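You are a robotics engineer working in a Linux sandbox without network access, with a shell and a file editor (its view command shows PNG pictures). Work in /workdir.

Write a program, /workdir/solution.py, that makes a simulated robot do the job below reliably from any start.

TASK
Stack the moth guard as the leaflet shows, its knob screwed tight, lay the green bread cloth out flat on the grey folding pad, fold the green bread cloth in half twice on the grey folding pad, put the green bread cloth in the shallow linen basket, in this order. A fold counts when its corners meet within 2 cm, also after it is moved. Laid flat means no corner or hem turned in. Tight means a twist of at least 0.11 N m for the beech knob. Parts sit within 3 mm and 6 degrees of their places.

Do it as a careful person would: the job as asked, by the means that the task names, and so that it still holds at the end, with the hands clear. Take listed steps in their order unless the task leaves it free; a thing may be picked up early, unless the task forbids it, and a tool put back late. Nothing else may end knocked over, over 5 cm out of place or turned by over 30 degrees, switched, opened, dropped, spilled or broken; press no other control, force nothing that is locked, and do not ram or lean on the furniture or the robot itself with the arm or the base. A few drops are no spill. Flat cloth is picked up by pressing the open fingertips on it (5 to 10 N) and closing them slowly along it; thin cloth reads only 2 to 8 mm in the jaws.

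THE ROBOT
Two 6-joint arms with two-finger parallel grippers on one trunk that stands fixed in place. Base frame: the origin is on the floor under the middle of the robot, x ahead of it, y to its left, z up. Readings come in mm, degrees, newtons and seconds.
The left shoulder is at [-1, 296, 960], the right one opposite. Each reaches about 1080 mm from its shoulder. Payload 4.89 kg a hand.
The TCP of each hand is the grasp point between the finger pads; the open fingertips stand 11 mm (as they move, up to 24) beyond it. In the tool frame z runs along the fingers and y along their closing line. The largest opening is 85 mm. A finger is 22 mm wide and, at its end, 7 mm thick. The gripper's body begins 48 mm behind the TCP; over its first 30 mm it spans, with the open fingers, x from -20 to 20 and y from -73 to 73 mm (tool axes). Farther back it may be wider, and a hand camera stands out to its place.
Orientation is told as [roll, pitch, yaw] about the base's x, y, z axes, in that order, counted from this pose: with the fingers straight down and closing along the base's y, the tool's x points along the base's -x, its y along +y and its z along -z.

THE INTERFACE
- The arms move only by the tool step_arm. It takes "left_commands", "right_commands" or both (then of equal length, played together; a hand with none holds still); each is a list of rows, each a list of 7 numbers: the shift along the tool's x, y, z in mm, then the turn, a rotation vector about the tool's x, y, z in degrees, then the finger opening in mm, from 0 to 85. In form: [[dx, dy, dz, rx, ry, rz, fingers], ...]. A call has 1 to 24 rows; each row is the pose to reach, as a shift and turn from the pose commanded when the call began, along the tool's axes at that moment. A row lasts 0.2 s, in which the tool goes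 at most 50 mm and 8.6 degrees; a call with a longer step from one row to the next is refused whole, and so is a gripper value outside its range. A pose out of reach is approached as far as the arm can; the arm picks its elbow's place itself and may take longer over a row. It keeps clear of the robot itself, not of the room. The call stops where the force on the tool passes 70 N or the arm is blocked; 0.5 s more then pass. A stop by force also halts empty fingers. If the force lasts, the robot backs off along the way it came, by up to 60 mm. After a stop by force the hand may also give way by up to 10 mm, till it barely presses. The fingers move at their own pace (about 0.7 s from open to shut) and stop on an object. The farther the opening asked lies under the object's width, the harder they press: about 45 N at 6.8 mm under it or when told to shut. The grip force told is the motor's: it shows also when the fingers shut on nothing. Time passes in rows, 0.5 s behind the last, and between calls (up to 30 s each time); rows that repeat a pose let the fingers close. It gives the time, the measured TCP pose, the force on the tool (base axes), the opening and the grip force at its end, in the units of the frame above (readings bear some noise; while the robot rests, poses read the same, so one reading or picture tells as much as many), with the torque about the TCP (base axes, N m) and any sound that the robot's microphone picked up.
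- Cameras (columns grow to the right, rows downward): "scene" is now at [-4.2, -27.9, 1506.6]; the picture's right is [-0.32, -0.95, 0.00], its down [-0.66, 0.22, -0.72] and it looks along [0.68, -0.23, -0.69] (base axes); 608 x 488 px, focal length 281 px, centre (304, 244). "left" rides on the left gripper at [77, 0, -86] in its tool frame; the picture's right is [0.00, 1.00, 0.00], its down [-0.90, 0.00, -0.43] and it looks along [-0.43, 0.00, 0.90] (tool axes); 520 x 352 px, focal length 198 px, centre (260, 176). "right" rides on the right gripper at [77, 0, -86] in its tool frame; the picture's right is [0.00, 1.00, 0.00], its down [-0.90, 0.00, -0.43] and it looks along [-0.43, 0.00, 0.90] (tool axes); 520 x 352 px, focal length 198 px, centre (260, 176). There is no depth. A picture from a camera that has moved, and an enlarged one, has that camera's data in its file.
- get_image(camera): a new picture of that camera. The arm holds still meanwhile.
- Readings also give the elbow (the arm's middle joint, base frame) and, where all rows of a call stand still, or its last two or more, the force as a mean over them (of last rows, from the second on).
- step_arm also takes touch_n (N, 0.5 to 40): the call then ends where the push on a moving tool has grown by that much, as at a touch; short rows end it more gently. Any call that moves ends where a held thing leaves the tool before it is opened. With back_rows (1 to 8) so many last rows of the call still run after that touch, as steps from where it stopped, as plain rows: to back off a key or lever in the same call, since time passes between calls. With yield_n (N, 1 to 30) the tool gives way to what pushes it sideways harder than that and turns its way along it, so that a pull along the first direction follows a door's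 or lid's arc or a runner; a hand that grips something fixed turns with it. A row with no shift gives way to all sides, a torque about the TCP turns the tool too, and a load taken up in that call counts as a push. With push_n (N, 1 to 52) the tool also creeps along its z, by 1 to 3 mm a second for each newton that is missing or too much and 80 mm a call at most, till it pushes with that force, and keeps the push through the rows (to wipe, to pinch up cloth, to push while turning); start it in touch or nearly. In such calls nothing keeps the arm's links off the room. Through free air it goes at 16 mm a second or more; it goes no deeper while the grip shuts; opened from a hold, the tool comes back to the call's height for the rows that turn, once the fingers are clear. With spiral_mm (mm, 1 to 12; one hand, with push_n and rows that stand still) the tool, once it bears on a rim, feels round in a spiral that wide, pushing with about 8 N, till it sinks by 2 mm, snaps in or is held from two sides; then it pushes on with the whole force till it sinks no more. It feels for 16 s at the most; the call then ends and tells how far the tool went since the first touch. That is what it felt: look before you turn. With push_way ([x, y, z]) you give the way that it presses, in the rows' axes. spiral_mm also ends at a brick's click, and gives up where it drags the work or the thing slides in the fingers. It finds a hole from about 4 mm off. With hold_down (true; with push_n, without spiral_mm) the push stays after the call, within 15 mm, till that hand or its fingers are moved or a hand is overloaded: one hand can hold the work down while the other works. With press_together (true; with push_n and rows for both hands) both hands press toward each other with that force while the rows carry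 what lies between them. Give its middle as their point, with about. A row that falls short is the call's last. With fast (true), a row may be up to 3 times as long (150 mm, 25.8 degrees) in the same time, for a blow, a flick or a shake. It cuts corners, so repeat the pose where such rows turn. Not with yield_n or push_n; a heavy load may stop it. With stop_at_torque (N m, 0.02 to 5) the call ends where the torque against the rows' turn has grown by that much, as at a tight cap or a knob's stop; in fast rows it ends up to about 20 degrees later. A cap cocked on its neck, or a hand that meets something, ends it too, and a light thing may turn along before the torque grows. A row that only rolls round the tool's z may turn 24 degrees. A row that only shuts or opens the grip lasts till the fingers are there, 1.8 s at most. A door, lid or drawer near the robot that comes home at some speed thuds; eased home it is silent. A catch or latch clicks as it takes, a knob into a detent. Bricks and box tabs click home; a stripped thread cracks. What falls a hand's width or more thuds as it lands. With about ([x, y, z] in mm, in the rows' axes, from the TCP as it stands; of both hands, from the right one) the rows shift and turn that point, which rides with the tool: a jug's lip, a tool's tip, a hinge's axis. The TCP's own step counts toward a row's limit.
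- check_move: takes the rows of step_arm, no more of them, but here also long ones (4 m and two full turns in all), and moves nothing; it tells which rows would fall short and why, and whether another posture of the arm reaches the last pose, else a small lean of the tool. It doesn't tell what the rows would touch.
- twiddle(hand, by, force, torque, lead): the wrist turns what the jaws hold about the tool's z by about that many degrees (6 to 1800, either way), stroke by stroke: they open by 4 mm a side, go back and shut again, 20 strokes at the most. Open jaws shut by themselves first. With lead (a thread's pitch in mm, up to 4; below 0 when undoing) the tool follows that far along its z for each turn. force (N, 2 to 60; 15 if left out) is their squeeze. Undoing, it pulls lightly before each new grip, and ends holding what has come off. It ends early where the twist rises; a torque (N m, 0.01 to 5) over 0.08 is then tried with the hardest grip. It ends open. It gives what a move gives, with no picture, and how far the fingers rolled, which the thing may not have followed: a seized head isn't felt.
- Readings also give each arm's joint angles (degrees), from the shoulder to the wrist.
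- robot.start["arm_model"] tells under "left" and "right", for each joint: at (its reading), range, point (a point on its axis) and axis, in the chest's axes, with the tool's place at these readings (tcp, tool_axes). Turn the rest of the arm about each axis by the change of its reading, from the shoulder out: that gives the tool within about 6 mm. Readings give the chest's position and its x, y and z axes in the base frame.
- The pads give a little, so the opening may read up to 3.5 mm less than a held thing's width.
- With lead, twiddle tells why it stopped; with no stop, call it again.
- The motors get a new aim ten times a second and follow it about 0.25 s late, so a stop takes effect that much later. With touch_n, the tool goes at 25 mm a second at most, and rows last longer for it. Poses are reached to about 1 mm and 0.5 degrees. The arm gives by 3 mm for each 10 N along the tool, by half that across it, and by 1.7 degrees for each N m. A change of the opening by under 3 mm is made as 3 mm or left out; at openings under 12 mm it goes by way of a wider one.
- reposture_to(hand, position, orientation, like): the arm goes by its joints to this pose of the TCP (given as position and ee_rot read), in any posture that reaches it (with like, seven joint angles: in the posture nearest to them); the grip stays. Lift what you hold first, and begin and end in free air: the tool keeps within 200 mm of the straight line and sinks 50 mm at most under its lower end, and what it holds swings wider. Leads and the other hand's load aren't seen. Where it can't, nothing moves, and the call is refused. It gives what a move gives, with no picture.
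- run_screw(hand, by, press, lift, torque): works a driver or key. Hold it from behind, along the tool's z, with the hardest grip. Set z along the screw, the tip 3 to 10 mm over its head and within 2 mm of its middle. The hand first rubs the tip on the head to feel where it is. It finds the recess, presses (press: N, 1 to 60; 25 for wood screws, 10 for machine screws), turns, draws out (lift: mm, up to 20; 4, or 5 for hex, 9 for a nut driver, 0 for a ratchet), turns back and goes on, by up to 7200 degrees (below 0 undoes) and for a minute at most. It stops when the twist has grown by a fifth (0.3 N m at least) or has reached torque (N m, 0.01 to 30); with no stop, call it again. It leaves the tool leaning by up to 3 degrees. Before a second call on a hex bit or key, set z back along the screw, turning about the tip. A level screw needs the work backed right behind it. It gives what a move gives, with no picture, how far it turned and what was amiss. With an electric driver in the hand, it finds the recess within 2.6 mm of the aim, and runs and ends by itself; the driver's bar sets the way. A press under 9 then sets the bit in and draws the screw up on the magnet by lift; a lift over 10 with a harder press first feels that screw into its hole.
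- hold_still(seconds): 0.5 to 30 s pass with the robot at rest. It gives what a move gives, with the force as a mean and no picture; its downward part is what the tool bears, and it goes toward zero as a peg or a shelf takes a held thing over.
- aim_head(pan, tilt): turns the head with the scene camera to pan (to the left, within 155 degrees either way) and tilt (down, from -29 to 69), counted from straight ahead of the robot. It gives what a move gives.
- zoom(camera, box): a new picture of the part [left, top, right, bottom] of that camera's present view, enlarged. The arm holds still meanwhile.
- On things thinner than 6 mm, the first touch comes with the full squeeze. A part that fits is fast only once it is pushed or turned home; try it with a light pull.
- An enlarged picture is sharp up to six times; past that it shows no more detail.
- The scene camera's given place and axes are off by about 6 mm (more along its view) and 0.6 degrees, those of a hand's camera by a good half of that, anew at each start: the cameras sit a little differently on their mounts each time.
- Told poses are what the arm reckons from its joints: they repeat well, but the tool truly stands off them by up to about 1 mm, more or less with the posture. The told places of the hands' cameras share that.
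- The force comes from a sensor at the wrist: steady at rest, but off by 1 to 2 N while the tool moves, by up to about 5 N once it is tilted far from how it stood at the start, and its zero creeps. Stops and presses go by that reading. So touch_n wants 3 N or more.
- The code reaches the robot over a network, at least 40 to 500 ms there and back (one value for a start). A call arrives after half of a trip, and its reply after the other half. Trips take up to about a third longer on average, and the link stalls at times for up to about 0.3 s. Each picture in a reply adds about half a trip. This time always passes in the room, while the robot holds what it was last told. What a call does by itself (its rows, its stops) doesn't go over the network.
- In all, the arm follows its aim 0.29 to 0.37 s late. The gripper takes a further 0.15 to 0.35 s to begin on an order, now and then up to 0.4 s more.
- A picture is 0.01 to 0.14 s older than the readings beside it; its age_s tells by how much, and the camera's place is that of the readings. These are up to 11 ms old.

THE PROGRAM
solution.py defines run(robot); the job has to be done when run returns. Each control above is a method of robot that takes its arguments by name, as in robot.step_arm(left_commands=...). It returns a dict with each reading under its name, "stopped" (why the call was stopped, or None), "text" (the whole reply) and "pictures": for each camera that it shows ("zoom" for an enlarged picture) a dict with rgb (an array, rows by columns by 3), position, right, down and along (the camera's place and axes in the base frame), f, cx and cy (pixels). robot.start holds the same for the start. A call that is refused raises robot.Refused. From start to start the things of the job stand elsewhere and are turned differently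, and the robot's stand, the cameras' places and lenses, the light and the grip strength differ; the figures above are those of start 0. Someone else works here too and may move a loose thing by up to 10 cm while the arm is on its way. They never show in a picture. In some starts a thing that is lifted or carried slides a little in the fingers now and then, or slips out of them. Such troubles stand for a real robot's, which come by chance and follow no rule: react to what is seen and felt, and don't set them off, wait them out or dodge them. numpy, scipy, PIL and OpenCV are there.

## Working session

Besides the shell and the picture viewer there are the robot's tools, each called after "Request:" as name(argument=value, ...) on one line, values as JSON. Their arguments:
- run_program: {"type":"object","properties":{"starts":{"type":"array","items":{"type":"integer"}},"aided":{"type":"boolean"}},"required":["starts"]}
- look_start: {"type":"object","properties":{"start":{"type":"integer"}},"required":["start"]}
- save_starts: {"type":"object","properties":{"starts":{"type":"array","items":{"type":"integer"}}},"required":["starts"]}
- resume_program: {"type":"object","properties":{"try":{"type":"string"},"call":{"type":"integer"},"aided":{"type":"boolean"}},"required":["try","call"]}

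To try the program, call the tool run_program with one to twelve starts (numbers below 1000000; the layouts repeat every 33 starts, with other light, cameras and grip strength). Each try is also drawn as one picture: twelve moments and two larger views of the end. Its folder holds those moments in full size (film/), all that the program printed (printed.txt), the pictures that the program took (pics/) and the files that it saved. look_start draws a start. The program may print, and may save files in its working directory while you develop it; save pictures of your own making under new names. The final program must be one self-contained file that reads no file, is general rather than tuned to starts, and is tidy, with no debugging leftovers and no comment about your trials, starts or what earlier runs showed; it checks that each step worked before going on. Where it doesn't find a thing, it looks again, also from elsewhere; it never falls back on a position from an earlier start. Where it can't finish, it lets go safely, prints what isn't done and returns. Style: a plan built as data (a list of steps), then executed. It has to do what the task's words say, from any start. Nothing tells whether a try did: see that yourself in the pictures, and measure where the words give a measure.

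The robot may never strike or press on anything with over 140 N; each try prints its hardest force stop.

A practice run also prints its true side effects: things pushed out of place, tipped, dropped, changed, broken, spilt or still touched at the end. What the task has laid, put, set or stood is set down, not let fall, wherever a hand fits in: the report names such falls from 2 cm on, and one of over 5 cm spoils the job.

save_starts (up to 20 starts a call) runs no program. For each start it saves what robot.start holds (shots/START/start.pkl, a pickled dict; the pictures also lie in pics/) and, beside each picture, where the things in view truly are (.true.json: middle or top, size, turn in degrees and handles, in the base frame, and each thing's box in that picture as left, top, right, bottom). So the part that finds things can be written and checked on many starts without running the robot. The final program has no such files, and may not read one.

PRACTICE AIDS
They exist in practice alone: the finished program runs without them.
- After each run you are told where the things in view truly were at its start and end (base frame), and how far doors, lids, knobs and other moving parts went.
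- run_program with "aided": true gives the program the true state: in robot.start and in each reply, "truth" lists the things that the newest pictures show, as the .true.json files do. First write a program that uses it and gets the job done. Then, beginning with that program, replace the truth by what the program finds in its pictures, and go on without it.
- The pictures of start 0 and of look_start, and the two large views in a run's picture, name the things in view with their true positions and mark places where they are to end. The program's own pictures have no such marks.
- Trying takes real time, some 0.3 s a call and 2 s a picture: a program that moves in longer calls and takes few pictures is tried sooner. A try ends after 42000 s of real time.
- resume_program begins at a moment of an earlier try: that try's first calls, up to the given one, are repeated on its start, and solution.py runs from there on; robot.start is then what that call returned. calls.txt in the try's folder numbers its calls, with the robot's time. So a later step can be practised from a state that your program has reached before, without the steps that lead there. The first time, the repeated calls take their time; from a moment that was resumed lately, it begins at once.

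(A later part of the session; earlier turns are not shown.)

```bash
cd /workdir && cat src/a_base.py src/h_plan.py
```

```text
import copy
import math
import random
from collections import namedtuple
from contextlib import suppress
from functools import partial
from itertools import permutations

import cv2
import numpy as np
from scipy import ndimage
from scipy.spatial.transform import Rotation

UP = np.array([0.0, 0.0, 1.0])
FINGERS_DOWN = np.diag([-1.0, 1.0, -1.0])
HANDS = ("left", "right")
SIDES = {"left": 1, "right": -1}
BASKET_HEIGHT = 46.0


class Miss(Exception):
    """An attempt at a step did not work out."""


class Slip(Miss):
    """What was between the fingers has left them."""


class Undone(Miss):
    """The result of the step before no longer holds."""


# ---------------------------------------------------------------- geometry

def unit(v):
    v = np.asarray(v, float)
    return v / max(np.linalg.norm(v), 1e-9)


def norm(v):
    return float(np.linalg.norm(v))


def at_height(p, z):
    return np.array([p[0], p[1], z], float)


def heading(deg):
    return np.array([math.cos(math.radians(deg)), math.sin(math.radians(deg)), 0.0])


def bearing(v):
    return math.degrees(math.atan2(v[1], v[0]))


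def wrap(deg, period=360.0):
    return (deg + period / 2) % period - period / 2


def turn(axis, deg):
    return Rotation.from_rotvec(unit(axis) * deg, degrees=True).as_matrix()


def turn_vector(matrix):
    return Rotation.from_matrix(matrix).as_rotvec(degrees=True)


def tool_axes(yaw, lean=0.0, toward=None):
    """Fingers down and turned by yaw, then leaned so that they point toward a bearing."""
    axes = turn(UP, yaw) @ FINGERS_DOWN
    if lean:
        axes = turn(np.cross(heading(yaw if toward is None else toward), UP), lean) @ axes
    return axes


def finger_length(opening):
    """How far the fingertips stand beyond the TCP."""
    return 24 - 13 * (opening / 85) ** 1.9


class Frame:
    """A level frame, turned by a yaw."""

    def __init__(self, centre, yaw):
        self.centre, self.yaw = centre, yaw
        self.x, self.y = heading(yaw), heading(yaw + 90)

    def at(self, x, y, z=0.0):
        return self.centre + x * self.x + y * self.y + z * UP

    def local(self, points):
        return (np.asarray(points)[..., :2] - self.centre[:2]) @ np.array([self.x[:2], self.y[:2]]).T


class Picture:
    """A camera picture with its pinhole model."""

    def __init__(self, data):
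        self.rgb = np.ascontiguousarray(data["rgb"])
        self.position = np.array(data["position"], float)
        self.axes = np.array([unit(data[k]) for k in ("right", "down", "along")])
        self.f = float(data["f"])
        self.centre = np.array([data["cx"], data["cy"]], float) - 0.5
        self.size = np.array(self.rgb.shape[1::-1])
        self.free = np.ones(self.rgb.shape[:2], bool)

    def pixel(self, points):
        local = (np.asarray(points, float) - self.position) @ self.axes.T
        return self.centre + self.f * local[..., :2] / np.maximum(local[..., 2:], 1e-3)

    def box(self, point, radius):
        """The part of the picture that shows a ball."""
        sight = unit(point - self.position)
        marks = self.pixel([point + s * radius * unit(np.cross(sight, a)) for a in self.axes[:2] for s in (1, -1)])
        size = self.size * np.clip((np.ptp(marks, axis=0) / self.size).max(), 1 / 6, 0.98)
        corner = np.clip((marks.min(0) + marks.max(0) - size) / 2, 0, self.size - size)
        return [round(float(v)) for v in (*corner, *(corner + size))]

    def hide_hand(self, p, axes, opening):
        """Marks the pixels that the camera's own gripper covers."""
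        half, tip = opening / 2, finger_length(opening)
        blocks = [(12, [(half - 1, tip + 1), (half + 8, tip + 1), (half - 1, tip - 40), (half + 9, tip - 40)]),
                  (19, [(half + 2, tip - 24), (half + 16, tip - 24), (half - 6, tip - 44), (8, -56), (73, -56)]),
                  (20, [(0, -46), (40, -46), (0, -70), (73, -70)])]
        covered = np.zeros(self.free.shape, np.uint8)
        for depth, outline in blocks:
            for side in (1, -1):
                corners = np.array([(x, side * y, z) for y, z in outline for x in (depth, -depth)])
                cv2.fillConvexPoly(covered, cv2.convexHull(self.pixel(p + corners @ axes.T).astype(np.int32)), 1)
        self.free = covered == 0


# ---------------------------------------------------------------- the arms

class Reach:
    """Inverse kinematics of one arm in the posture that it starts in."""

    def __init__(self, model, chest):
        point, axis = np.array(model["point"], float), np.array(model["axis"], float)
        self.base = point[0] + chest
        self.range = np.array(model["range"], float)
        across = unit(axis[1])
        flat = lambda v: v - across * (v @ across)
        self.upper, self.fore = norm(flat(point[3] - point[1])), norm(flat(point[4] - point[3]))
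        self.offset = (point[5] - point[0]) @ across
        self.side = np.sign(self.offset)
        tcp, along = np.array(model["tcp"], float), np.array(model["tool_axes"], float)[2]
        self.hand = (tcp - point[5]) @ along
        self.wrist = abs((tcp - point[5]) @ unit(axis[5]))

    def solve(self, p, axes):
        """The spare reach in mm and the joint angles, with the places of the wrist."""
        centre = p - self.hand * axes[:, 2]
        d = centre - self.base
        radius = max(norm(d[:2]), abs(self.offset) + 1)
        azimuth = bearing(d) - math.degrees(math.asin(self.offset / radius))
        out, across = heading(azimuth), heading(azimuth + 90)
        w = unit(np.cross(axes[:, 2], across))
        joint = centre - self.wrist * w
        x, z = (joint - self.base) @ out, joint[2] - self.base[2]
        span = math.hypot(x, z)
        cosine = (span ** 2 - self.upper ** 2 - self.fore ** 2) / (2 * self.upper * self.fore)
        elbow = math.acos(np.clip(cosine, -1, 1))
        inner = math.atan2(self.fore * math.sin(elbow), self.upper + self.fore * math.cos(elbow))
        shoulder = 90 - math.degrees(math.atan2(z, x) + inner)
        pitch = shoulder + math.degrees(elbow) + math.degrees(math.atan2(w[2], w @ out))
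        roll = 90 - self.side * math.degrees(math.asin(np.clip(axes[:, 2] @ across, -1, 1)))
        spin = self.side * math.degrees(math.atan2(w @ axes[:, 1], -w @ axes[:, 0]))
        angles = np.array([self.side * azimuth, shoulder, 0, math.degrees(elbow), pitch, roll, spin])
        return self.upper + self.fore - span, angles, centre, joint - self.offset * across

    def margin(self, p, axes):
        """How comfortably a pose is reached; below zero it is not."""
        spare, angles, _, _ = self.solve(np.asarray(p, float), axes)
        room = np.minimum(angles - self.range[:, 0], self.range[:, 1] - angles)[[0, 1, 4, 5, 6]]
        return min(spare - 6, 3 * (room.min() - 4), 3 * (66 - abs(angles[5] - 90)), 3 * (156 - angles[3]))

    def nearest(self, p, axes, spare=4):
        """The place, drawn toward the shoulder as far as it is out of reach."""
        return p + 1.3 * min(0, self.solve(p, axes)[0] - spare) * unit(at_height(p - self.base, 0))

    def between(self, start, end):
        """Poses on the straight line from one pose to another that turn the wrist within its range."""
        ends = []
        for p, axes in (start, end):
            a = self.solve(p, axes)[1]
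            ends.append(np.radians([self.side * a[0], a[4] - a[1] - a[3], self.side * (90 - a[5]), self.side * a[6]]))
        count = math.ceil(np.abs(ends[1] - ends[0]).max() / math.radians(35))
        poses = []
        for t in np.arange(1, count) / max(count, 1):
            azimuth, pitch, roll, spin = ends[0] + t * (ends[1] - ends[0])
            out = heading(math.degrees(azimuth))
            across = np.cross(UP, out)
            w = math.cos(pitch) * out + math.sin(pitch) * UP
            z = math.sin(roll) * across + math.cos(roll) * np.cross(across, w)
            x = -math.cos(spin) * w - math.sin(spin) * np.cross(z, w)
            p, axes = start[0] + t * (end[0] - start[0]), np.column_stack([x, np.cross(z, x), z])
            poses.append((self.nearest(p, axes, 20), axes))
        return poses + [end]

    def balls(self, p, axes, opening):
        """Balls (centre and radius) that cover the hand, its camera and the wrist."""
        tip, half = finger_length(opening), opening / 2
        hand = [(0, 0, -72, 30), (0, 0, -108, 40), (0, 0, -150, 41), (0, 0, -195, 43), (0, 0, -250, 52),
                (50, 0, -100, 13), (82, 0, -97, 22)]
        for s in (1, -1):
            hand += [(6, s * (half + 3), tip - 6, 6), (-6, s * (half + 3), tip - 6, 6), (0, s * half, tip - 20, 11),
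                     (0, s * (half + 8), tip - 40, 14), (0, s * (0.7 * half + 22), -42, 20),
                     (0, s * (0.4 * half + 36), -62, 21)]
        hand = np.array(hand, float)
        _, angles, centre, joint = self.solve(p, axes)
        across = self.offset * heading(self.side * angles[0] + 90)
        wrist = [(*(joint + t * across), 52) for t in (0, 0.5, 1)] + [(*(joint + across + centre) / 2, 44)]
        return np.vstack([np.column_stack([p + hand[:, :3] @ axes.T, hand[:, 3]]), wrist])


class Body:
    """The robot's controls in terms of poses in the base frame."""

    def __init__(self, robot):
        self.robot = robot
        self.state = dict(robot.start)
        chest = np.array(self.state["chest position"], float)
        self.reach = {h: Reach(self.state["arm_model"][h], chest) for h in HANDS}
        self.aim = {h: self.pose(h) for h in HANDS}
        self.opening = {h: min(85.0, self.width(h)) for h in HANDS}
        self.first = {h: (Picture(robot.start["pictures"][h]), self.pose(h), self.width(h)) for h in HANDS}
        self.camera_offset = {h: np.zeros(3) for h in HANDS}
        self.scene = Picture(robot.start["pictures"]["scene"])

    def pose(self, hand):
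        angles = self.state[hand + "_ee_rot"]
        axes = Rotation.from_euler("xyz", angles, degrees=True).as_matrix() @ FINGERS_DOWN
        return np.array(self.state[hand + "_position"], float), axes

    def width(self, hand):
        return float(self.state[hand + "_grip_width"])

    def force(self, hand):
        return np.array(self.state[hand + "_wrist_force"], float)

    def call(self, name, **arguments):
        try:
            reply = getattr(self.robot, name)(**{key: value for key, value in arguments.items() if value is not None})
        except self.robot.Refused as refusal:
            raise Miss(f"{name} was refused: {refusal}") from None
        self.state.update(reply)
        return reply

    def commands(self, poses):
        """Rows for the robot; poses maps a hand to its rows (position, axes, opening)."""
        commands = {}
        for hand, rows in poses.items():
            p0, axes0 = self.aim[hand]
            commands[hand + "_commands"] = [
                [round(float(v), 3) for v in (*(axes0.T @ (p - p0)), *turn_vector(axes0.T @ axes), opening)]
                for p, axes, opening in rows]
        return commands

    def reaches(self, hand, way):
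        """Whether the robot reckons that a hand gets through some waypoints."""
        return f"{hand} hand would fall short" not in self.call("check_move", **self.commands({hand: way}))

    def play(self, poses, **options):
        """Moves through rows in one call."""
        reply = self.call("step_arm", **self.commands(poses), **options)
        bent = reply["stopped"] or any(k in options for k in ("push_n", "yield_n"))
        for hand, rows in poses.items():
            p, axes, self.opening[hand] = rows[-1]
            here, facing = self.pose(hand)
            astray = norm(here - p) > 3 or norm(turn_vector(facing.T @ axes)) > 2
            self.aim[hand] = (here, facing) if bent or astray else (np.array(p, float), axes)
        if reply["stopped"] and "asked" not in reply["stopped"]:
            raise (Slip if "left the tool" in reply["stopped"] else Miss)(reply["stopped"])
        return reply

    def travel(self, ways, pace=42.0, **options):
        """Moves hands together through waypoints (position, axes, opening); None keeps a value."""
        last = {h: (*self.aim[h], self.opening[h]) for h in ways}
        rows = {h: [] for h in ways}
        for leg in range(max(map(len, ways.values()))):
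            goal = {h: tuple(old if new is None else new for old, new in zip(last[h], way[min(leg, len(way) - 1)]))
                    for h, way in ways.items()}
            swing = {h: turn_vector(last[h][1].T @ goal[h][1]) for h in ways}
            count = 1
            for h in ways:
                shift = norm(goal[h][0] - last[h][0])
                spin = 22 if shift < 1e-3 and norm(swing[h][:2]) < 1e-3 else 8
                count = max(count, math.ceil(max(shift / pace, norm(swing[h]) / spin) - 1e-6))
            for h in ways:
                for t in np.arange(1, count + 1) / count:
                    rows[h].append((last[h][0] + t * (goal[h][0] - last[h][0]),
                                    last[h][1] @ Rotation.from_rotvec(t * swing[h], degrees=True).as_matrix(),
                                    goal[h][2]))
            last = goal
        total = len(next(iter(rows.values())))
        chunk = math.ceil(total / math.ceil(total / 24))
        for first in range(0, total, chunk):
            reply = self.play({h: r[first:first + chunk] for h, r in rows.items()}, **options)
            if reply["stopped"]:
                break
            if any(norm(self.pose(h)[0] - r[first:first + chunk][-1][0]) > 20 for h, r in rows.items()):
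                raise Miss("a hand did not reach its place")
        return reply

    def route(self, hand, stops):
        """Waypoints through the stops (position, axes, opening) that keep the wrist within its range."""
        way, last = [], self.aim[hand]
        for p, axes, opening in stops:
            goal = (last[0] if p is None else p, last[1] if axes is None else axes)
            way += [(*pose, opening) for pose in self.reach[hand].between(last, goal)]
            last = goal
        return way

    def go(self, hand, p=None, axes=None, opening=None, **options):
        return self.travel({hand: self.route(hand, [(p, axes, opening)])}, **options)

    def camera(self, hand, pose):
        """Where a hand's camera is, and its axes, with the tool at a pose."""
        picture, (p, axes), _ = self.first[hand]
        change = pose[1] @ axes.T
        return pose[0] + change @ (picture.position - p) + pose[1] @ self.camera_offset[hand], picture.axes @ change.T

    def look(self, camera, point=None, radius=None):
        """A new picture, enlarged round a point if one is given."""
        whole = self.scene
        if camera in HANDS:
            p, axes = self.pose(camera)
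            whole = copy.copy(self.first[camera][0])
            whole.position, whole.axes = self.camera(camera, (p, axes))
        if point is None:
            picture = Picture(self.call("get_image", camera=camera)["pictures"][camera])
        else:
            picture = Picture(self.call("zoom", camera=camera, box=whole.box(point, radius))["pictures"]["zoom"])
        if camera in HANDS:
            picture.position += axes @ self.camera_offset[camera]
            picture.hide_hand(p, axes, self.width(camera))
        return picture


# ---------------------------------------------------------------- the plan

LEAFLET = [RING, CAPSULE, RING, CAPSULE, RING, CAPSULE, RING]
Step = namedtuple("Step", "goal action let_go tries")


def make_plan(room):
    guard, cloth = Guard(room, LEAFLET), Folder(room)
    rest = partial(room.park, *HANDS)
    stacking = [Step(f"stack part {number}, a {kind.name}", partial(guard.stack, kind), guard.let_go, 6)
                for number, kind in enumerate(LEAFLET, 1)]
    return [
        Step("measure the hand cameras", room.calibrate, rest, 2),
        Step("find the pad and the basket", room.survey, rest, 3),
        *stacking[:2],
        Step("stand the knob clear of the growing stack", guard.stand_knob, guard.let_go, 6),
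        *stacking[2:],
        Step("screw the knob tight", guard.screw_knob, guard.let_go, 6),
        Step("find the table's edge", cloth.feel_edge, cloth.let_go, 3),
        Step("lay the cloth out flat", cloth.flatten, cloth.let_go, 20),
        Step("fold the cloth in half", cloth.fold_once, cloth.let_go, 10),
        Step("fold the cloth in half again", cloth.fold_again, cloth.let_go, 7),
        Step("put the cloth in the basket", cloth.stow, cloth.let_go, 5),
    ]


def execute(plan):
    """Does the steps in order, going back when an earlier result is lost; gives the steps that are not done."""
    misses, index = [0] * len(plan), 0
    while index < len(plan):
        step = plan[index]
        try:
            step.action()
            index += 1
        except Miss as miss:
            print(f"Could not {step.goal}: {miss}.")
            for _ in range(3):
                with suppress(Miss):
                    step.let_go()
                    break
            misses[index] += 1
            spent = misses[index] >= step.tries
            index -= isinstance(miss, Undone)
            if spent:
                break
    return plan[index:]


def run(robot):
    left = execute(make_plan(Room(Body(robot))))
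    print("Not done: " + "; ".join(step.goal for step in left) if left else "The job is done.")
```

```bash
cd /workdir && cat src/f_cloth.py
```

```text
# ---------------------------------------------------------------- the cloth

class Cloth:
    """Handles the cloth. Hands are placed by their tips; a hand's yaw is the way in which the cloth leaves it."""

    TIP = 20.0
    OVERHANG = 16.0
    GAP = 3.5
    INSET = 14.0

    def __init__(self, room):
        self.room, self.body = room, room.body
        self.side = 358.0
        self.splay = {"left": 45, "right": 45}
        self.lean = {"left": 48, "right": 48}
        self.edge = None

    def tip(self, hand):
        p, axes = self.body.aim[hand]
        return p + self.TIP * axes[:, 2]

    def span(self):
        return norm(self.tip("left") - self.tip("right"))

    def holds(self, hand):
        return self.body.opening[hand] == 0 and self.body.width(hand) > 1.0

    def check_hold(self, *hands):
        if not all(map(self.holds, hands)):
            raise Miss("the cloth has slipped from the jaws")

    def stance(self, hand, tip, yaw, opening=30):
        """The least leaning pose that brings a hand's tip to a place, and how easy it is."""
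        radial, options = bearing(tip - self.body.reach[hand].base), []
        for lean in range(0, 73, 4):
            for aside in (0, 20, -20, 40) if lean else (0,):
                axes = tool_axes(yaw, lean, radial + aside)
                pose = tip - self.TIP * axes[:, 2], axes
                options.append((pose, self.room.ease(hand, [pose], opening)))
                if options[-1][1] > 6:
                    return options[-1]
        return max(options, key=lambda option: option[1])

    def carry(self, *stops, **options):
        """Moves through stops that map hands to (tip, yaw)."""
        ways = {hand: [(*self.stance(hand, *stop[hand])[0], None) for stop in stops] for hand in stops[0]}
        return self.body.travel(ways, **options)

    def abreast(self, middle, span, yaw):
        """A stop with both hands side by side, facing a bearing."""
        return {hand: (middle + side * span / 2 * heading(yaw + 90), yaw - side * self.splay[hand])
                for hand, side in SIDES.items()}

    def lip(self, hand, place, opening=0, yaw=None, lean=None):
        """The row that puts the lower fingertip at a place, with one finger above the other and the camera outward."""
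        yaw = self.edge.yaw if yaw is None else yaw
        axes = tool_axes(yaw - 90 * SIDES[hand], self.lean[hand] if lean is None else lean, yaw)
        return place + axes @ [0, SIDES[hand] * opening / 2, -finger_length(opening)], axes, opening

    def feel_edge(self):
        """Finds the table's near edge with both hands, and how far they can lean there."""
        room, body, pad, points = self.room, self.body, self.room.pad, []
        for hand, side in SIDES.items():
            def row(x, z):
                return self.lip(hand, pad.at(x, 140 * side, z), 60, pad.yaw, 42)
            for x in -pad.half - np.array([38, 70, 100]):
                room.hop(hand, *row(x, 12))
                if not body.go(hand, *row(x, -10), touch_n=4, pace=4)["stopped"]:
                    break
            if not body.go(hand, *row(x + 48, -10), touch_n=3, pace=2)["stopped"]:
                raise Miss("the table's edge is not beside the pad")
            points.append(at_height(pad.at(0, 140 * side) + body.pose(hand)[0] - row(0, 0)[0], room.z))
            body.go(hand, body.aim[hand][0] - 15 * pad.x)
        self.edge = Frame(np.mean(points, 0), bearing(points[0] - points[1]) - 90)
        room.park(*HANDS)
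        if abs(self.edge.yaw - pad.yaw) > 2.5:
            raise Miss("the table's edge does not run along the pad")
        for hand, side in SIDES.items():
            for self.lean[hand] in (48, 45, 42, 39, 36, 32):
                way = [self.lip(hand, self.edge.at(x, y * side, z), opening)
                       for y in (65 + 65 * side, 190) for x, z, opening in ((-44, 250, 0), (-44, 10, 0), (-38, -26, 70))]
                if body.reaches(hand, room.over(hand, *way[0]) + way):
                    break

    def overview(self):
        """The cloth's outline; it is looked for on the pad first and then to both sides."""
        room = self.room
        for y in (0, -330, 200):
            outline = Outline(room.sweep(room.pad.at(0, y)), room.pad.at(0, y, 2))
            if outline.area > 8000:
                return outline
        raise Miss("the cloth is not in sight")

    def setting(self, hand, place, yaw, opening, shift=0.0):
        """The least leaning pose that sets the fingertips on the table and can slide them, and how easy it is."""
        options = []
        for lean in sorted(range(-40, 41, 8), key=abs):
            axes = tool_axes(yaw, lean)
            p = at_height(place, self.room.z) - axes @ [11 * np.sign(lean), 0, finger_length(opening)]
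            options.append(((p, axes), min(4, self.room.ease(hand, [(p, axes), (p + shift, axes)], opening))))
        return max(options, key=lambda option: option[1])

    def hover(self, places, opening, shift=0.0):
        """Brings open fingertips over the cloth; places maps hands to (place, yaw)."""
        poses = {hand: self.setting(hand, *places[hand], opening, shift)[0] for hand in places}
        self.body.travel({hand: self.room.over(hand, p + 24 * UP, axes, opening) for hand, (p, axes) in poses.items()})

    def press(self, *hands):
        """Sets the hovering fingertips on the cloth."""
        for hand in hands:
            if not self.body.go(hand, self.body.aim[hand][0] - 40 * UP, touch_n=4, pace=4)["stopped"]:
                raise Miss("the fingers have missed the table")

    def glide(self, hands, pivot, *stops):
        """Slides and turns the cloth under the fingertips, so that a point of it passes stops (place, angle);
        then lifts them."""
        body, track = self.body, [(np.zeros(3), 0.0)]
        for place, angle in stops:
            shift, turned = track[-1]
            track += [(shift + min(1, 1.6 * t) * (at_height(place - pivot, 0) - shift), turned + t * (angle - turned))
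                      for t in np.linspace(0, 1, 2 + int(abs(angle - turned) / 7.5))[1:]]
        ways = {h: [(pivot + shift + turn(UP, angle) @ (body.aim[h][0] - pivot), turn(UP, angle) @ body.aim[h][1], None)
                    for shift, angle in track[1:]] for h in hands}
        body.travel(ways, pace=14, push_n=4, push_way=(-UP @ body.aim[hands[-1]][1]).tolist())
        with suppress(Slip):
            body.travel({h: [(body.aim[h][0] + 40 * UP, None, None)] for h in hands})

    def swivel(self, middle, angle, place, rest):
        """Turns the cloth about its middle at a place, and slides it on to where it is to rest."""
        self.hover({"right": (middle, self.edge.yaw - 90 * round(angle / 240))}, 85)
        self.press("right")
        self.glide(["right"], middle, (place, angle), (rest, angle))

    def sight_end(self, hands, left, right):
        """Where the cloth's two near corners lie. One that is hidden is taken to be as far off as the other."""
        pictures, yaw, errors = [self.body.look(h) for h in hands], bearing(left - right) - 90, []
        for picture, corner, side in ((pictures[0], left, 1), (pictures[-1], right, -1)):
            with suppress(Miss):
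                errors.append(near_corner(picture, corner, yaw, side) - corner)
        return (left + errors[0], right + errors[-1]) if errors else (left, right)

    def offer(self, left, right, y, overhang=OVERHANG):
        """Slides the end between two corners out over the table's edge; gives the width of that end."""
        end, width = Frame((left + right) / 2, bearing(left - right) - 90), norm(left - right)
        wide = width > 0.75 * self.side
        across = {h: side * (width / 2 - 52) for h, side in SIDES.items()} if wide else {"right": 0}
        self.hover({h: (end.at(58, a), end.yaw) for h, a in across.items()}, 60 if wide else 85)
        left, right = self.sight_end(across, left, right)
        self.press(*across)
        self.glide(list(across), (left + right) / 2, (self.edge.at(-overhang, y), self.edge.yaw + 90 - bearing(left - right)))
        return norm(left - right)

    def clamp(self, across, wiping, overhang=OVERHANG):
        """Scoops the overhang up with the lower fingers and shuts the jaws on it; across maps hands to places.
        Wiping hands first run outward along the hem with their jaws ajar, which opens a corner that is bent."""
        room, body, edge, gap = self.room, self.body, self.edge, self.GAP

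        def row(hand, x, z, opening, inward=24):
            return self.lip(hand, edge.at(-x, across[hand] - SIDES[hand] * inward * (hand in wiping), z), opening)
        under = [(overhang + 16, -22, 70), (overhang, -30, 70), (gap, -30, 70)]
        body.travel({h: room.over(h, *row(h, overhang + 16, 25, 70), height=110) + [row(h, *stop) for stop in under]
                     for h in across})
        rise = [(gap, -23, 62), (gap + 2, -18, 56), (gap + 4, -14, 50), (gap + 4, -8, 42), (gap + 1, -2, 34), (gap, 2, 26), (2, 3, 17)]
        body.travel({h: [row(h, *stop) for stop in rise]
                     + [row(h, 1, 3, 9 * (h in wiping), inward) for inward in (24, 24, 24, 19, 14, 9, 4, 0)]
                     + 3 * [row(h, 1, 3, 0, 0)] for h in across})
        self.check_hold(*across)
        self.splay = {h: 90 for h in HANDS}

    def release(self, *hands):
        body = self.body
        body.travel({h: [(None, None, 56), (body.aim[h][0] + 70 * UP - 30 * body.aim[h][1][:, 2], None, None)]
                     for h in hands}, pace=20)

    def let_go(self):
        """Puts the cloth down on the pad if a hand may hold it, and takes both hands away."""
        room, body, pad = self.room, self.body, self.room.pad
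        shut = [h for h in HANDS if body.opening[h] == 0 and body.width(h) < 20]
        for hand in HANDS:
            if hand not in shut:
                if pad.local(self.tip(hand))[0] < 25 - pad.half and self.tip(hand)[2] < room.z + 50:
                    body.go(hand, body.aim[hand][0] - 35 * pad.x + 8 * UP)
                room.park(hand)
        if any(self.tip(h)[2] > room.z + 25 or pad.local(self.tip(h))[0] < -200 for h in shut):
            span = np.clip(self.span(), 160, 220) * (len(shut) - 1)
            body.travel({h: [(body.aim[h][0] + 150 * (self.tip(h)[2] < room.z + 150) * UP, None, None)] for h in shut})
            stops = [self.abreast(pad.at(x, 20, z), span, pad.yaw) for x, z in ((-150, 500), (-70, 450), (-50, 300), (-70, 40))]
            self.carry(*({h: stop[h] for h in shut} for stop in stops), pace=30)
        if shut:
            self.release(*shut)
            room.park(*HANDS)


class Spreader(Cloth):
    """Lays the cloth out flat: it finds corners by letting it hang, and lays it down from two of them."""

    BLUNT = 8.5

    def grab_heap(self, outline):
        """The right hand takes the cloth wherever it is thickest."""
        room, body = self.room, self.body
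        depth = ndimage.distance_transform_edt(outline.mask & (self.edge.local(outline.plan.xy)[..., 0] > 0))
        inner = outline.plan.xy[depth > 0.8 * depth.max()]
        grips = [self.stance("right", at_height(random.choice(inner), room.z + 5), random.uniform(-30, 60), 60)
                 for _ in range(8)]
        p, axes = max(grips, key=lambda grip: min(grip[1], 6) - grip[0][1][2, 2])[0]
        room.hop("right", p + 90 * UP, axes, 56)
        body.travel({"right": [(p + z * UP, None, None) for z in range(44, -16, -4)]}, touch_n=3)
        body.go("right", opening=0, push_n=5)
        self.check_hold("right")
        body.go("right", body.reach["right"].nearest(p + 200 * UP, axes))

    def sight_lowest(self, taker, holder, yaw, level):
        """The lowest tip of the hanging cloth, seen from three sides and from so high that the table is behind it."""
        room, body = self.room, self.body
        aim = at_height(self.tip(holder), level)
        for _ in range(4):
            self.check_hold(holder)
            pictures = []
            for turned in (-33, 33, 0):
                room.hop(taker, aim + 95 * UP - 175 * heading(yaw + turned), tool_axes(yaw + turned, 52), 85, height=0)
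                pictures.append(body.look(taker, aim, 135))
            tip = lowest_tip(pictures, self.tip(holder), room.z + 60)
            lowest = aim[2] + 110 if tip is None else tip[2]
            if lowest > self.tip(holder)[2] - 80:
                break
            if lowest < room.z + 165:
                self.carry({holder: (self.tip(holder) + (room.z + 220 - lowest) * UP, -45 * SIDES[holder])})
                lowest = room.z + 220
            elif -75 < lowest - aim[2] < 25:
                return tip
            aim[2] = lowest + 15
        raise Miss("the cloth does not hang from the hand")

    def take_lowest(self, taker, holder, height, length):
        """One hand lifts the cloth and the other takes its lowest point."""
        room, body = self.room, self.body
        place = room.pad.at(-110, 40, height)
        yaw, level = bearing(place - body.reach[taker].base) - 8 * SIDES[taker], place[2] - length
        self.carry({holder: (place, -45 * SIDES[holder])})
        for bite, depth in ((14, 9), (22, 4), (30, 0)):
            tip = self.sight_lowest(taker, holder, yaw, level)
            goal, level = tip + bite * UP, tip[2] + 15
            axes = max((tool_axes(yaw + turned, lean) for turned in (0, 15, -15) for lean in (74, 62)), key=lambda a: min(
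                6, room.ease(taker, [(goal - back * a[:, 2] - 34 * UP, a) for back in (4, 80)], 70)))
            grip = goal - depth * axes[:, 2]
            nearer = body.reach[taker].nearest(grip, axes, 8) - grip
            if norm(nearer) > 1:
                body.go(holder, body.aim[holder][0] + nearer, pace=12)
            below = grip + nearer - 34 * UP
            body.travel({taker: [(below - 70 * axes[:, 2], axes, 70), (below, None, None),
                                 (below + 34 * UP, None, None), (None, None, None), (None, None, 0)]}, pace=30)
            if self.holds(taker):
                self.splay[taker] = 70
                return
            body.travel({taker: [(None, None, 70), (below, None, None), (below - 70 * axes[:, 2], None, None)]})
        raise Miss("the lowest corner of the cloth eludes the jaws")

    def hand_over(self, holder):
        """Both hands come level and one lets go."""
        room, body = self.room, self.body
        self.carry(self.abreast(room.pad.at(-110, 40 + 50 * SIDES[holder], 560), min(self.span() - 15, 220), room.pad.yaw))
        body.go(holder, opening=85)
        room.park(holder)

    def stretch(self, start, yaw, length):
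        """Lifts the cloth by both grips, ready to be laid from a place, and draws it taut between them."""
        middle = start - 0.45 * length * heading(yaw) + (length + 70) * UP
        span = min(self.span() - 25, 380)
        self.carry(self.abreast(middle, span, wrap(yaw, 180)), pace=32)
        self.check_hold(*HANDS)
        self.carry(self.abreast(middle, min(span + 200, 1.45 * self.side), wrap(yaw, 180)), pace=4.5, touch_n=3)
        self.check_hold(*HANDS)

    def lay(self, start, yaw, length, way, slack=0):
        """Lowers the stretched cloth from a place and draws it a way along the pad, so that it trails toward a bearing.
        It sinks slowly at first, so that its corners are swept back. Near the table the right hand comes inward by some slack."""
        span, facing, stops = self.span() - 10, wrap(yaw, 180), []
        curve = [(-0.03, 1.2), (0, 1.05), (0.2, 0.97), (0.42, 0.85), (0.62, 0.69), (0.79, 0.48), (0.9, 0.28)]
        for x, z in [*(np.array(curve) * [way, length]), (way, 10)]:
            inward = slack * (z < 70)
            middle = start - x * heading(yaw) + z * UP + inward / 2 * heading(facing + 90)
            stops.append(self.abreast(middle, span - inward, facing))
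        self.carry(*stops, pace=32)
        self.check_hold(*HANDS)

    def corner_toward(self, outline, way):
        """The outline's corner that juts out farthest toward a bearing: its tip and the way inward."""
        tip = outline.rim[np.argmax(outline.rim @ heading(way)[:2])]
        for corner in outline.corners:
            if norm(corner.tip - tip) < 25:
                return at_height(corner.tip, self.room.z), bearing(corner.inward)
        near = outline.plan.xy[outline.mask & (np.linalg.norm(outline.plan.xy - tip, axis=-1) < 45)]
        return at_height(tip, self.room.z), bearing(near.mean(0) - tip)

    def pinch(self, tip, inward):
        """The right hand takes a corner: one finger stands beside its hem, and the other pushes the cloth against it."""
        body = self.body
        for opening, inset, beyond in ((38, 15, 3), (50, 22, 3), (44, 48, 0), (50, 72, -8)):
            place = tip + inset * heading(inward + 45) + (opening / 2 - beyond) * heading(inward - 45)
            self.hover({"right": (place, inward + 45)}, opening)
            self.press("right")
            p, axes = body.aim["right"]
            with suppress(Slip):
                body.play({"right": [(p, axes, opening), (p, axes, 0)]}, push_n=8, push_way=(-UP @ axes).tolist())
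                body.go("right", p + 12 * UP, pace=4)
                if body.width("right") > 1.4:
                    self.splay["right"] = 90
                    return
            body.go("right", p + 12 * UP, opening=30)
        raise Miss("a corner of the cloth eludes the jaws")

    def take_diagonal(self):
        """The hands take the lowest point in turn until they hold opposite corners."""
        for _ in range(3):
            for taker, holder in (HANDS[::-1], HANDS):
                self.hand_over(taker)
                self.take_lowest(taker, holder, 660, 410)
            if self.span() > 1.05 * self.side:
                return

    def pick_up(self, outline):
        """Gets opposite corners into the hands. Of the corners that lie open, it begins with the one across from
        the worst; if there is none, it begins anywhere."""
        quad = Quad(outline, self.edge.yaw)
        worst = quad.corners[np.argmax(quad.blunt), :2]
        corners = [corner for corner in outline.corners if self.edge.local(corner.tip)[0] > 12 and min(corner.length.values()) > 80
                   and self.setting("right", corner.tip, bearing(corner.inward) + 45, 40)[1] > 0]
        if corners:
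            corner = max(corners, key=lambda c: norm(c.tip - worst))
            self.pinch(at_height(corner.tip, self.room.z), bearing(corner.inward))
            self.body.go("right", at_height(outline.middle, self.room.z + 330) - 90 * self.edge.x, tool_axes(45))
            self.take_lowest("left", "right", 660, 410)
        else:
            self.grab_heap(outline)
            self.take_lowest("left", "right", 520, 200)
        if self.span() < 1.05 * self.side:
            self.take_diagonal()

    def take_neighbours(self):
        """Gets two neighbouring corners into the hands, by way of a triangle laid down from two opposite ones."""
        yaw = self.room.pad.yaw + 215
        start = self.room.pad.at(-30, 0) + 232 * heading(yaw)
        self.stretch(start, yaw, 0.7 * self.side)
        self.lay(start, yaw, 0.59 * self.side, 240, slack=80)
        self.release("right")
        outline = self.overview()
        offsets = outline.rim - self.tip("left")[:2]
        apart = np.linalg.norm(offsets, axis=1)
        angles = np.degrees(np.arctan2(offsets[:, 1], offsets[:, 0]))
        self.pinch(*self.corner_toward(outline, angles[apart > 0.6 * apart.max()].min() - 35))
        self.splay["left"] = 0

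    def spread(self):
        """Once the cloth hangs open, lays it down with its held hem over the table's edge, where that falls open."""
        pad, edge = self.room.pad, self.edge
        start = pad.at(70, -10)
        for _ in range(5):
            self.stretch(start, edge.yaw, self.side - 20)
            tips = [self.tip(h) for h in HANDS]
            length = sheet_length(self.body.look("scene", np.mean(tips, 0) - 200 * UP, 300), *tips)
            if length:
                self.lay(start, edge.yaw, length, edge.local(start)[0] + max(74, length - 255))
                return self.release("right")
            self.take_diagonal()
            self.take_neighbours()
        raise Miss("the cloth does not hang open")

    def draw_back(self, outline):
        """Draws the part that hangs over the table's edge up onto the pad. The left hand lets go once the right
        one has the cloth under its fingers."""
        body, edge, quad = self.body, self.edge, Quad(outline, self.edge.yaw)
        places = edge.local(outline.plan.xy)
        inner = places[ndimage.distance_transform_edt(outline.mask & (places[..., 0] > 0)) > 42]
        if not len(inner):
            raise Miss("too little of the cloth lies on the table")
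        askew = wrap(bearing(quad.corners[3] - quad.corners[2]) - 90 - edge.yaw)
        hem, length = quad.corners[2:].mean(0), quad.sides[2]
        if abs(askew) > 35 or abs(length / self.side - 1) > 0.07:
            askew, hem, length = 0, edge.at(inner[:, 0].max() + 42, (inner[:, 1].min() + inner[:, 1].max()) / 2), self.side
        goal = edge.at(np.clip(edge.local(hem)[0] + 14, length + 20, length + 30), -10)
        place = edge.at(*inner[np.argmin(np.linalg.norm(inner - edge.local(hem), axis=1))])
        self.hover({"right": (place, edge.yaw + askew)}, 70, at_height(goal - hem, 0))
        self.press("right")
        if body.opening["left"] == 0:
            touching = body.aim["right"][0]
            body.go("right", touching - 4 * UP)
            self.release("left")
            self.room.park("left")
            with suppress(Slip):
                body.go("right", touching)
        self.glide(["right"], hem, (goal, -askew))

    def smooth(self, tip, outward):
        """Wipes a corner that stands up outward and presses it down."""
        self.hover({"right": (tip - 44 * outward, wrap(bearing(outward), 180))}, 0, 38 * outward)
        self.press("right")
        p = self.body.pose("right")[0]
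        self.body.travel({"right": [(p + x * outward + z * UP, None, None) for x, z in ((0, 3), (38, 3), (38, -3), (38, 24))]},
                         pace=7)

    def bluntness(self, outline):
        """How much of its most blunt corner is missing, if the cloth is spread out; otherwise infinity."""
        quad = Quad(outline, self.edge.yaw)
        spread = (quad.sides.min() > 0.88 * self.side and np.ptp(quad.sides) < 24 and quad.skew < 18
                  and np.abs(quad.tips - quad.corners).max() < 24 and quad.ragged < 20 and min(quad.hems) > 0.6)
        return quad.blunt.max() if spread else math.inf

    def take_hem(self, outline):
        """Takes the corners of the near hem; tells whether that lies straight enough for it."""
        edge = self.edge
        for left, right in permutations([at_height(corner.tip, self.room.z) for corner in outline.corners], 2):
            if (abs(norm(left - right) / self.side - 1) < 0.06 and abs(wrap(bearing(left - right) - 90 - edge.yaw)) < 25
                    and edge.local(left)[0] < edge.local(outline.middle)[0] - 70):
                half = self.offer(left, right, -15) / 2 - self.INSET
                self.clamp({h: side * half - 15 for h, side in SIDES.items()}, HANDS)
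                self.body.travel({h: [(self.body.aim[h][0] + 90 * UP + 20 * edge.x, None, None)] for h in HANDS}, pace=24)
                return True
        return False

    def flatten(self):
        """Spreads the cloth until it lies flat. A corner that stands up is smoothed. For one that is turned in,
        the cloth is first laid anew, since pressing would set the crease."""
        edge = self.edge
        self.room.posts.pop("cloth", None)
        lays = relays = draws = wipes = 0
        while True:
            outline = self.overview()
            overhangs = edge.local(outline.rim)[:, 0].min() < 2
            if self.body.opening["left"] == 0 or overhangs and draws < 2:
                draws += 1
                self.draw_back(outline)
                continue
            bluntness = math.inf if overhangs else self.bluntness(outline)
            if bluntness < (6, 7, self.BLUNT)[wipes]:
                return
            if bluntness < (20 if relays else 11.5, 11.5, 0)[wipes]:
                wipes += 1
                quad = Quad(outline, edge.yaw)
                for tip in quad.tips[quad.blunt > 6]:
                    self.smooth(tip, unit(tip - quad.middle))
                continue
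            if lays == 4:
                raise Miss("the cloth does not come to lie flat")
            relays += 1
            if relays > 1 or not self.take_hem(outline):
                relays = 0
                self.pick_up(outline)
                self.take_neighbours()
            self.spread()
            lays, draws, wipes = lays + 1, 0, 0
```

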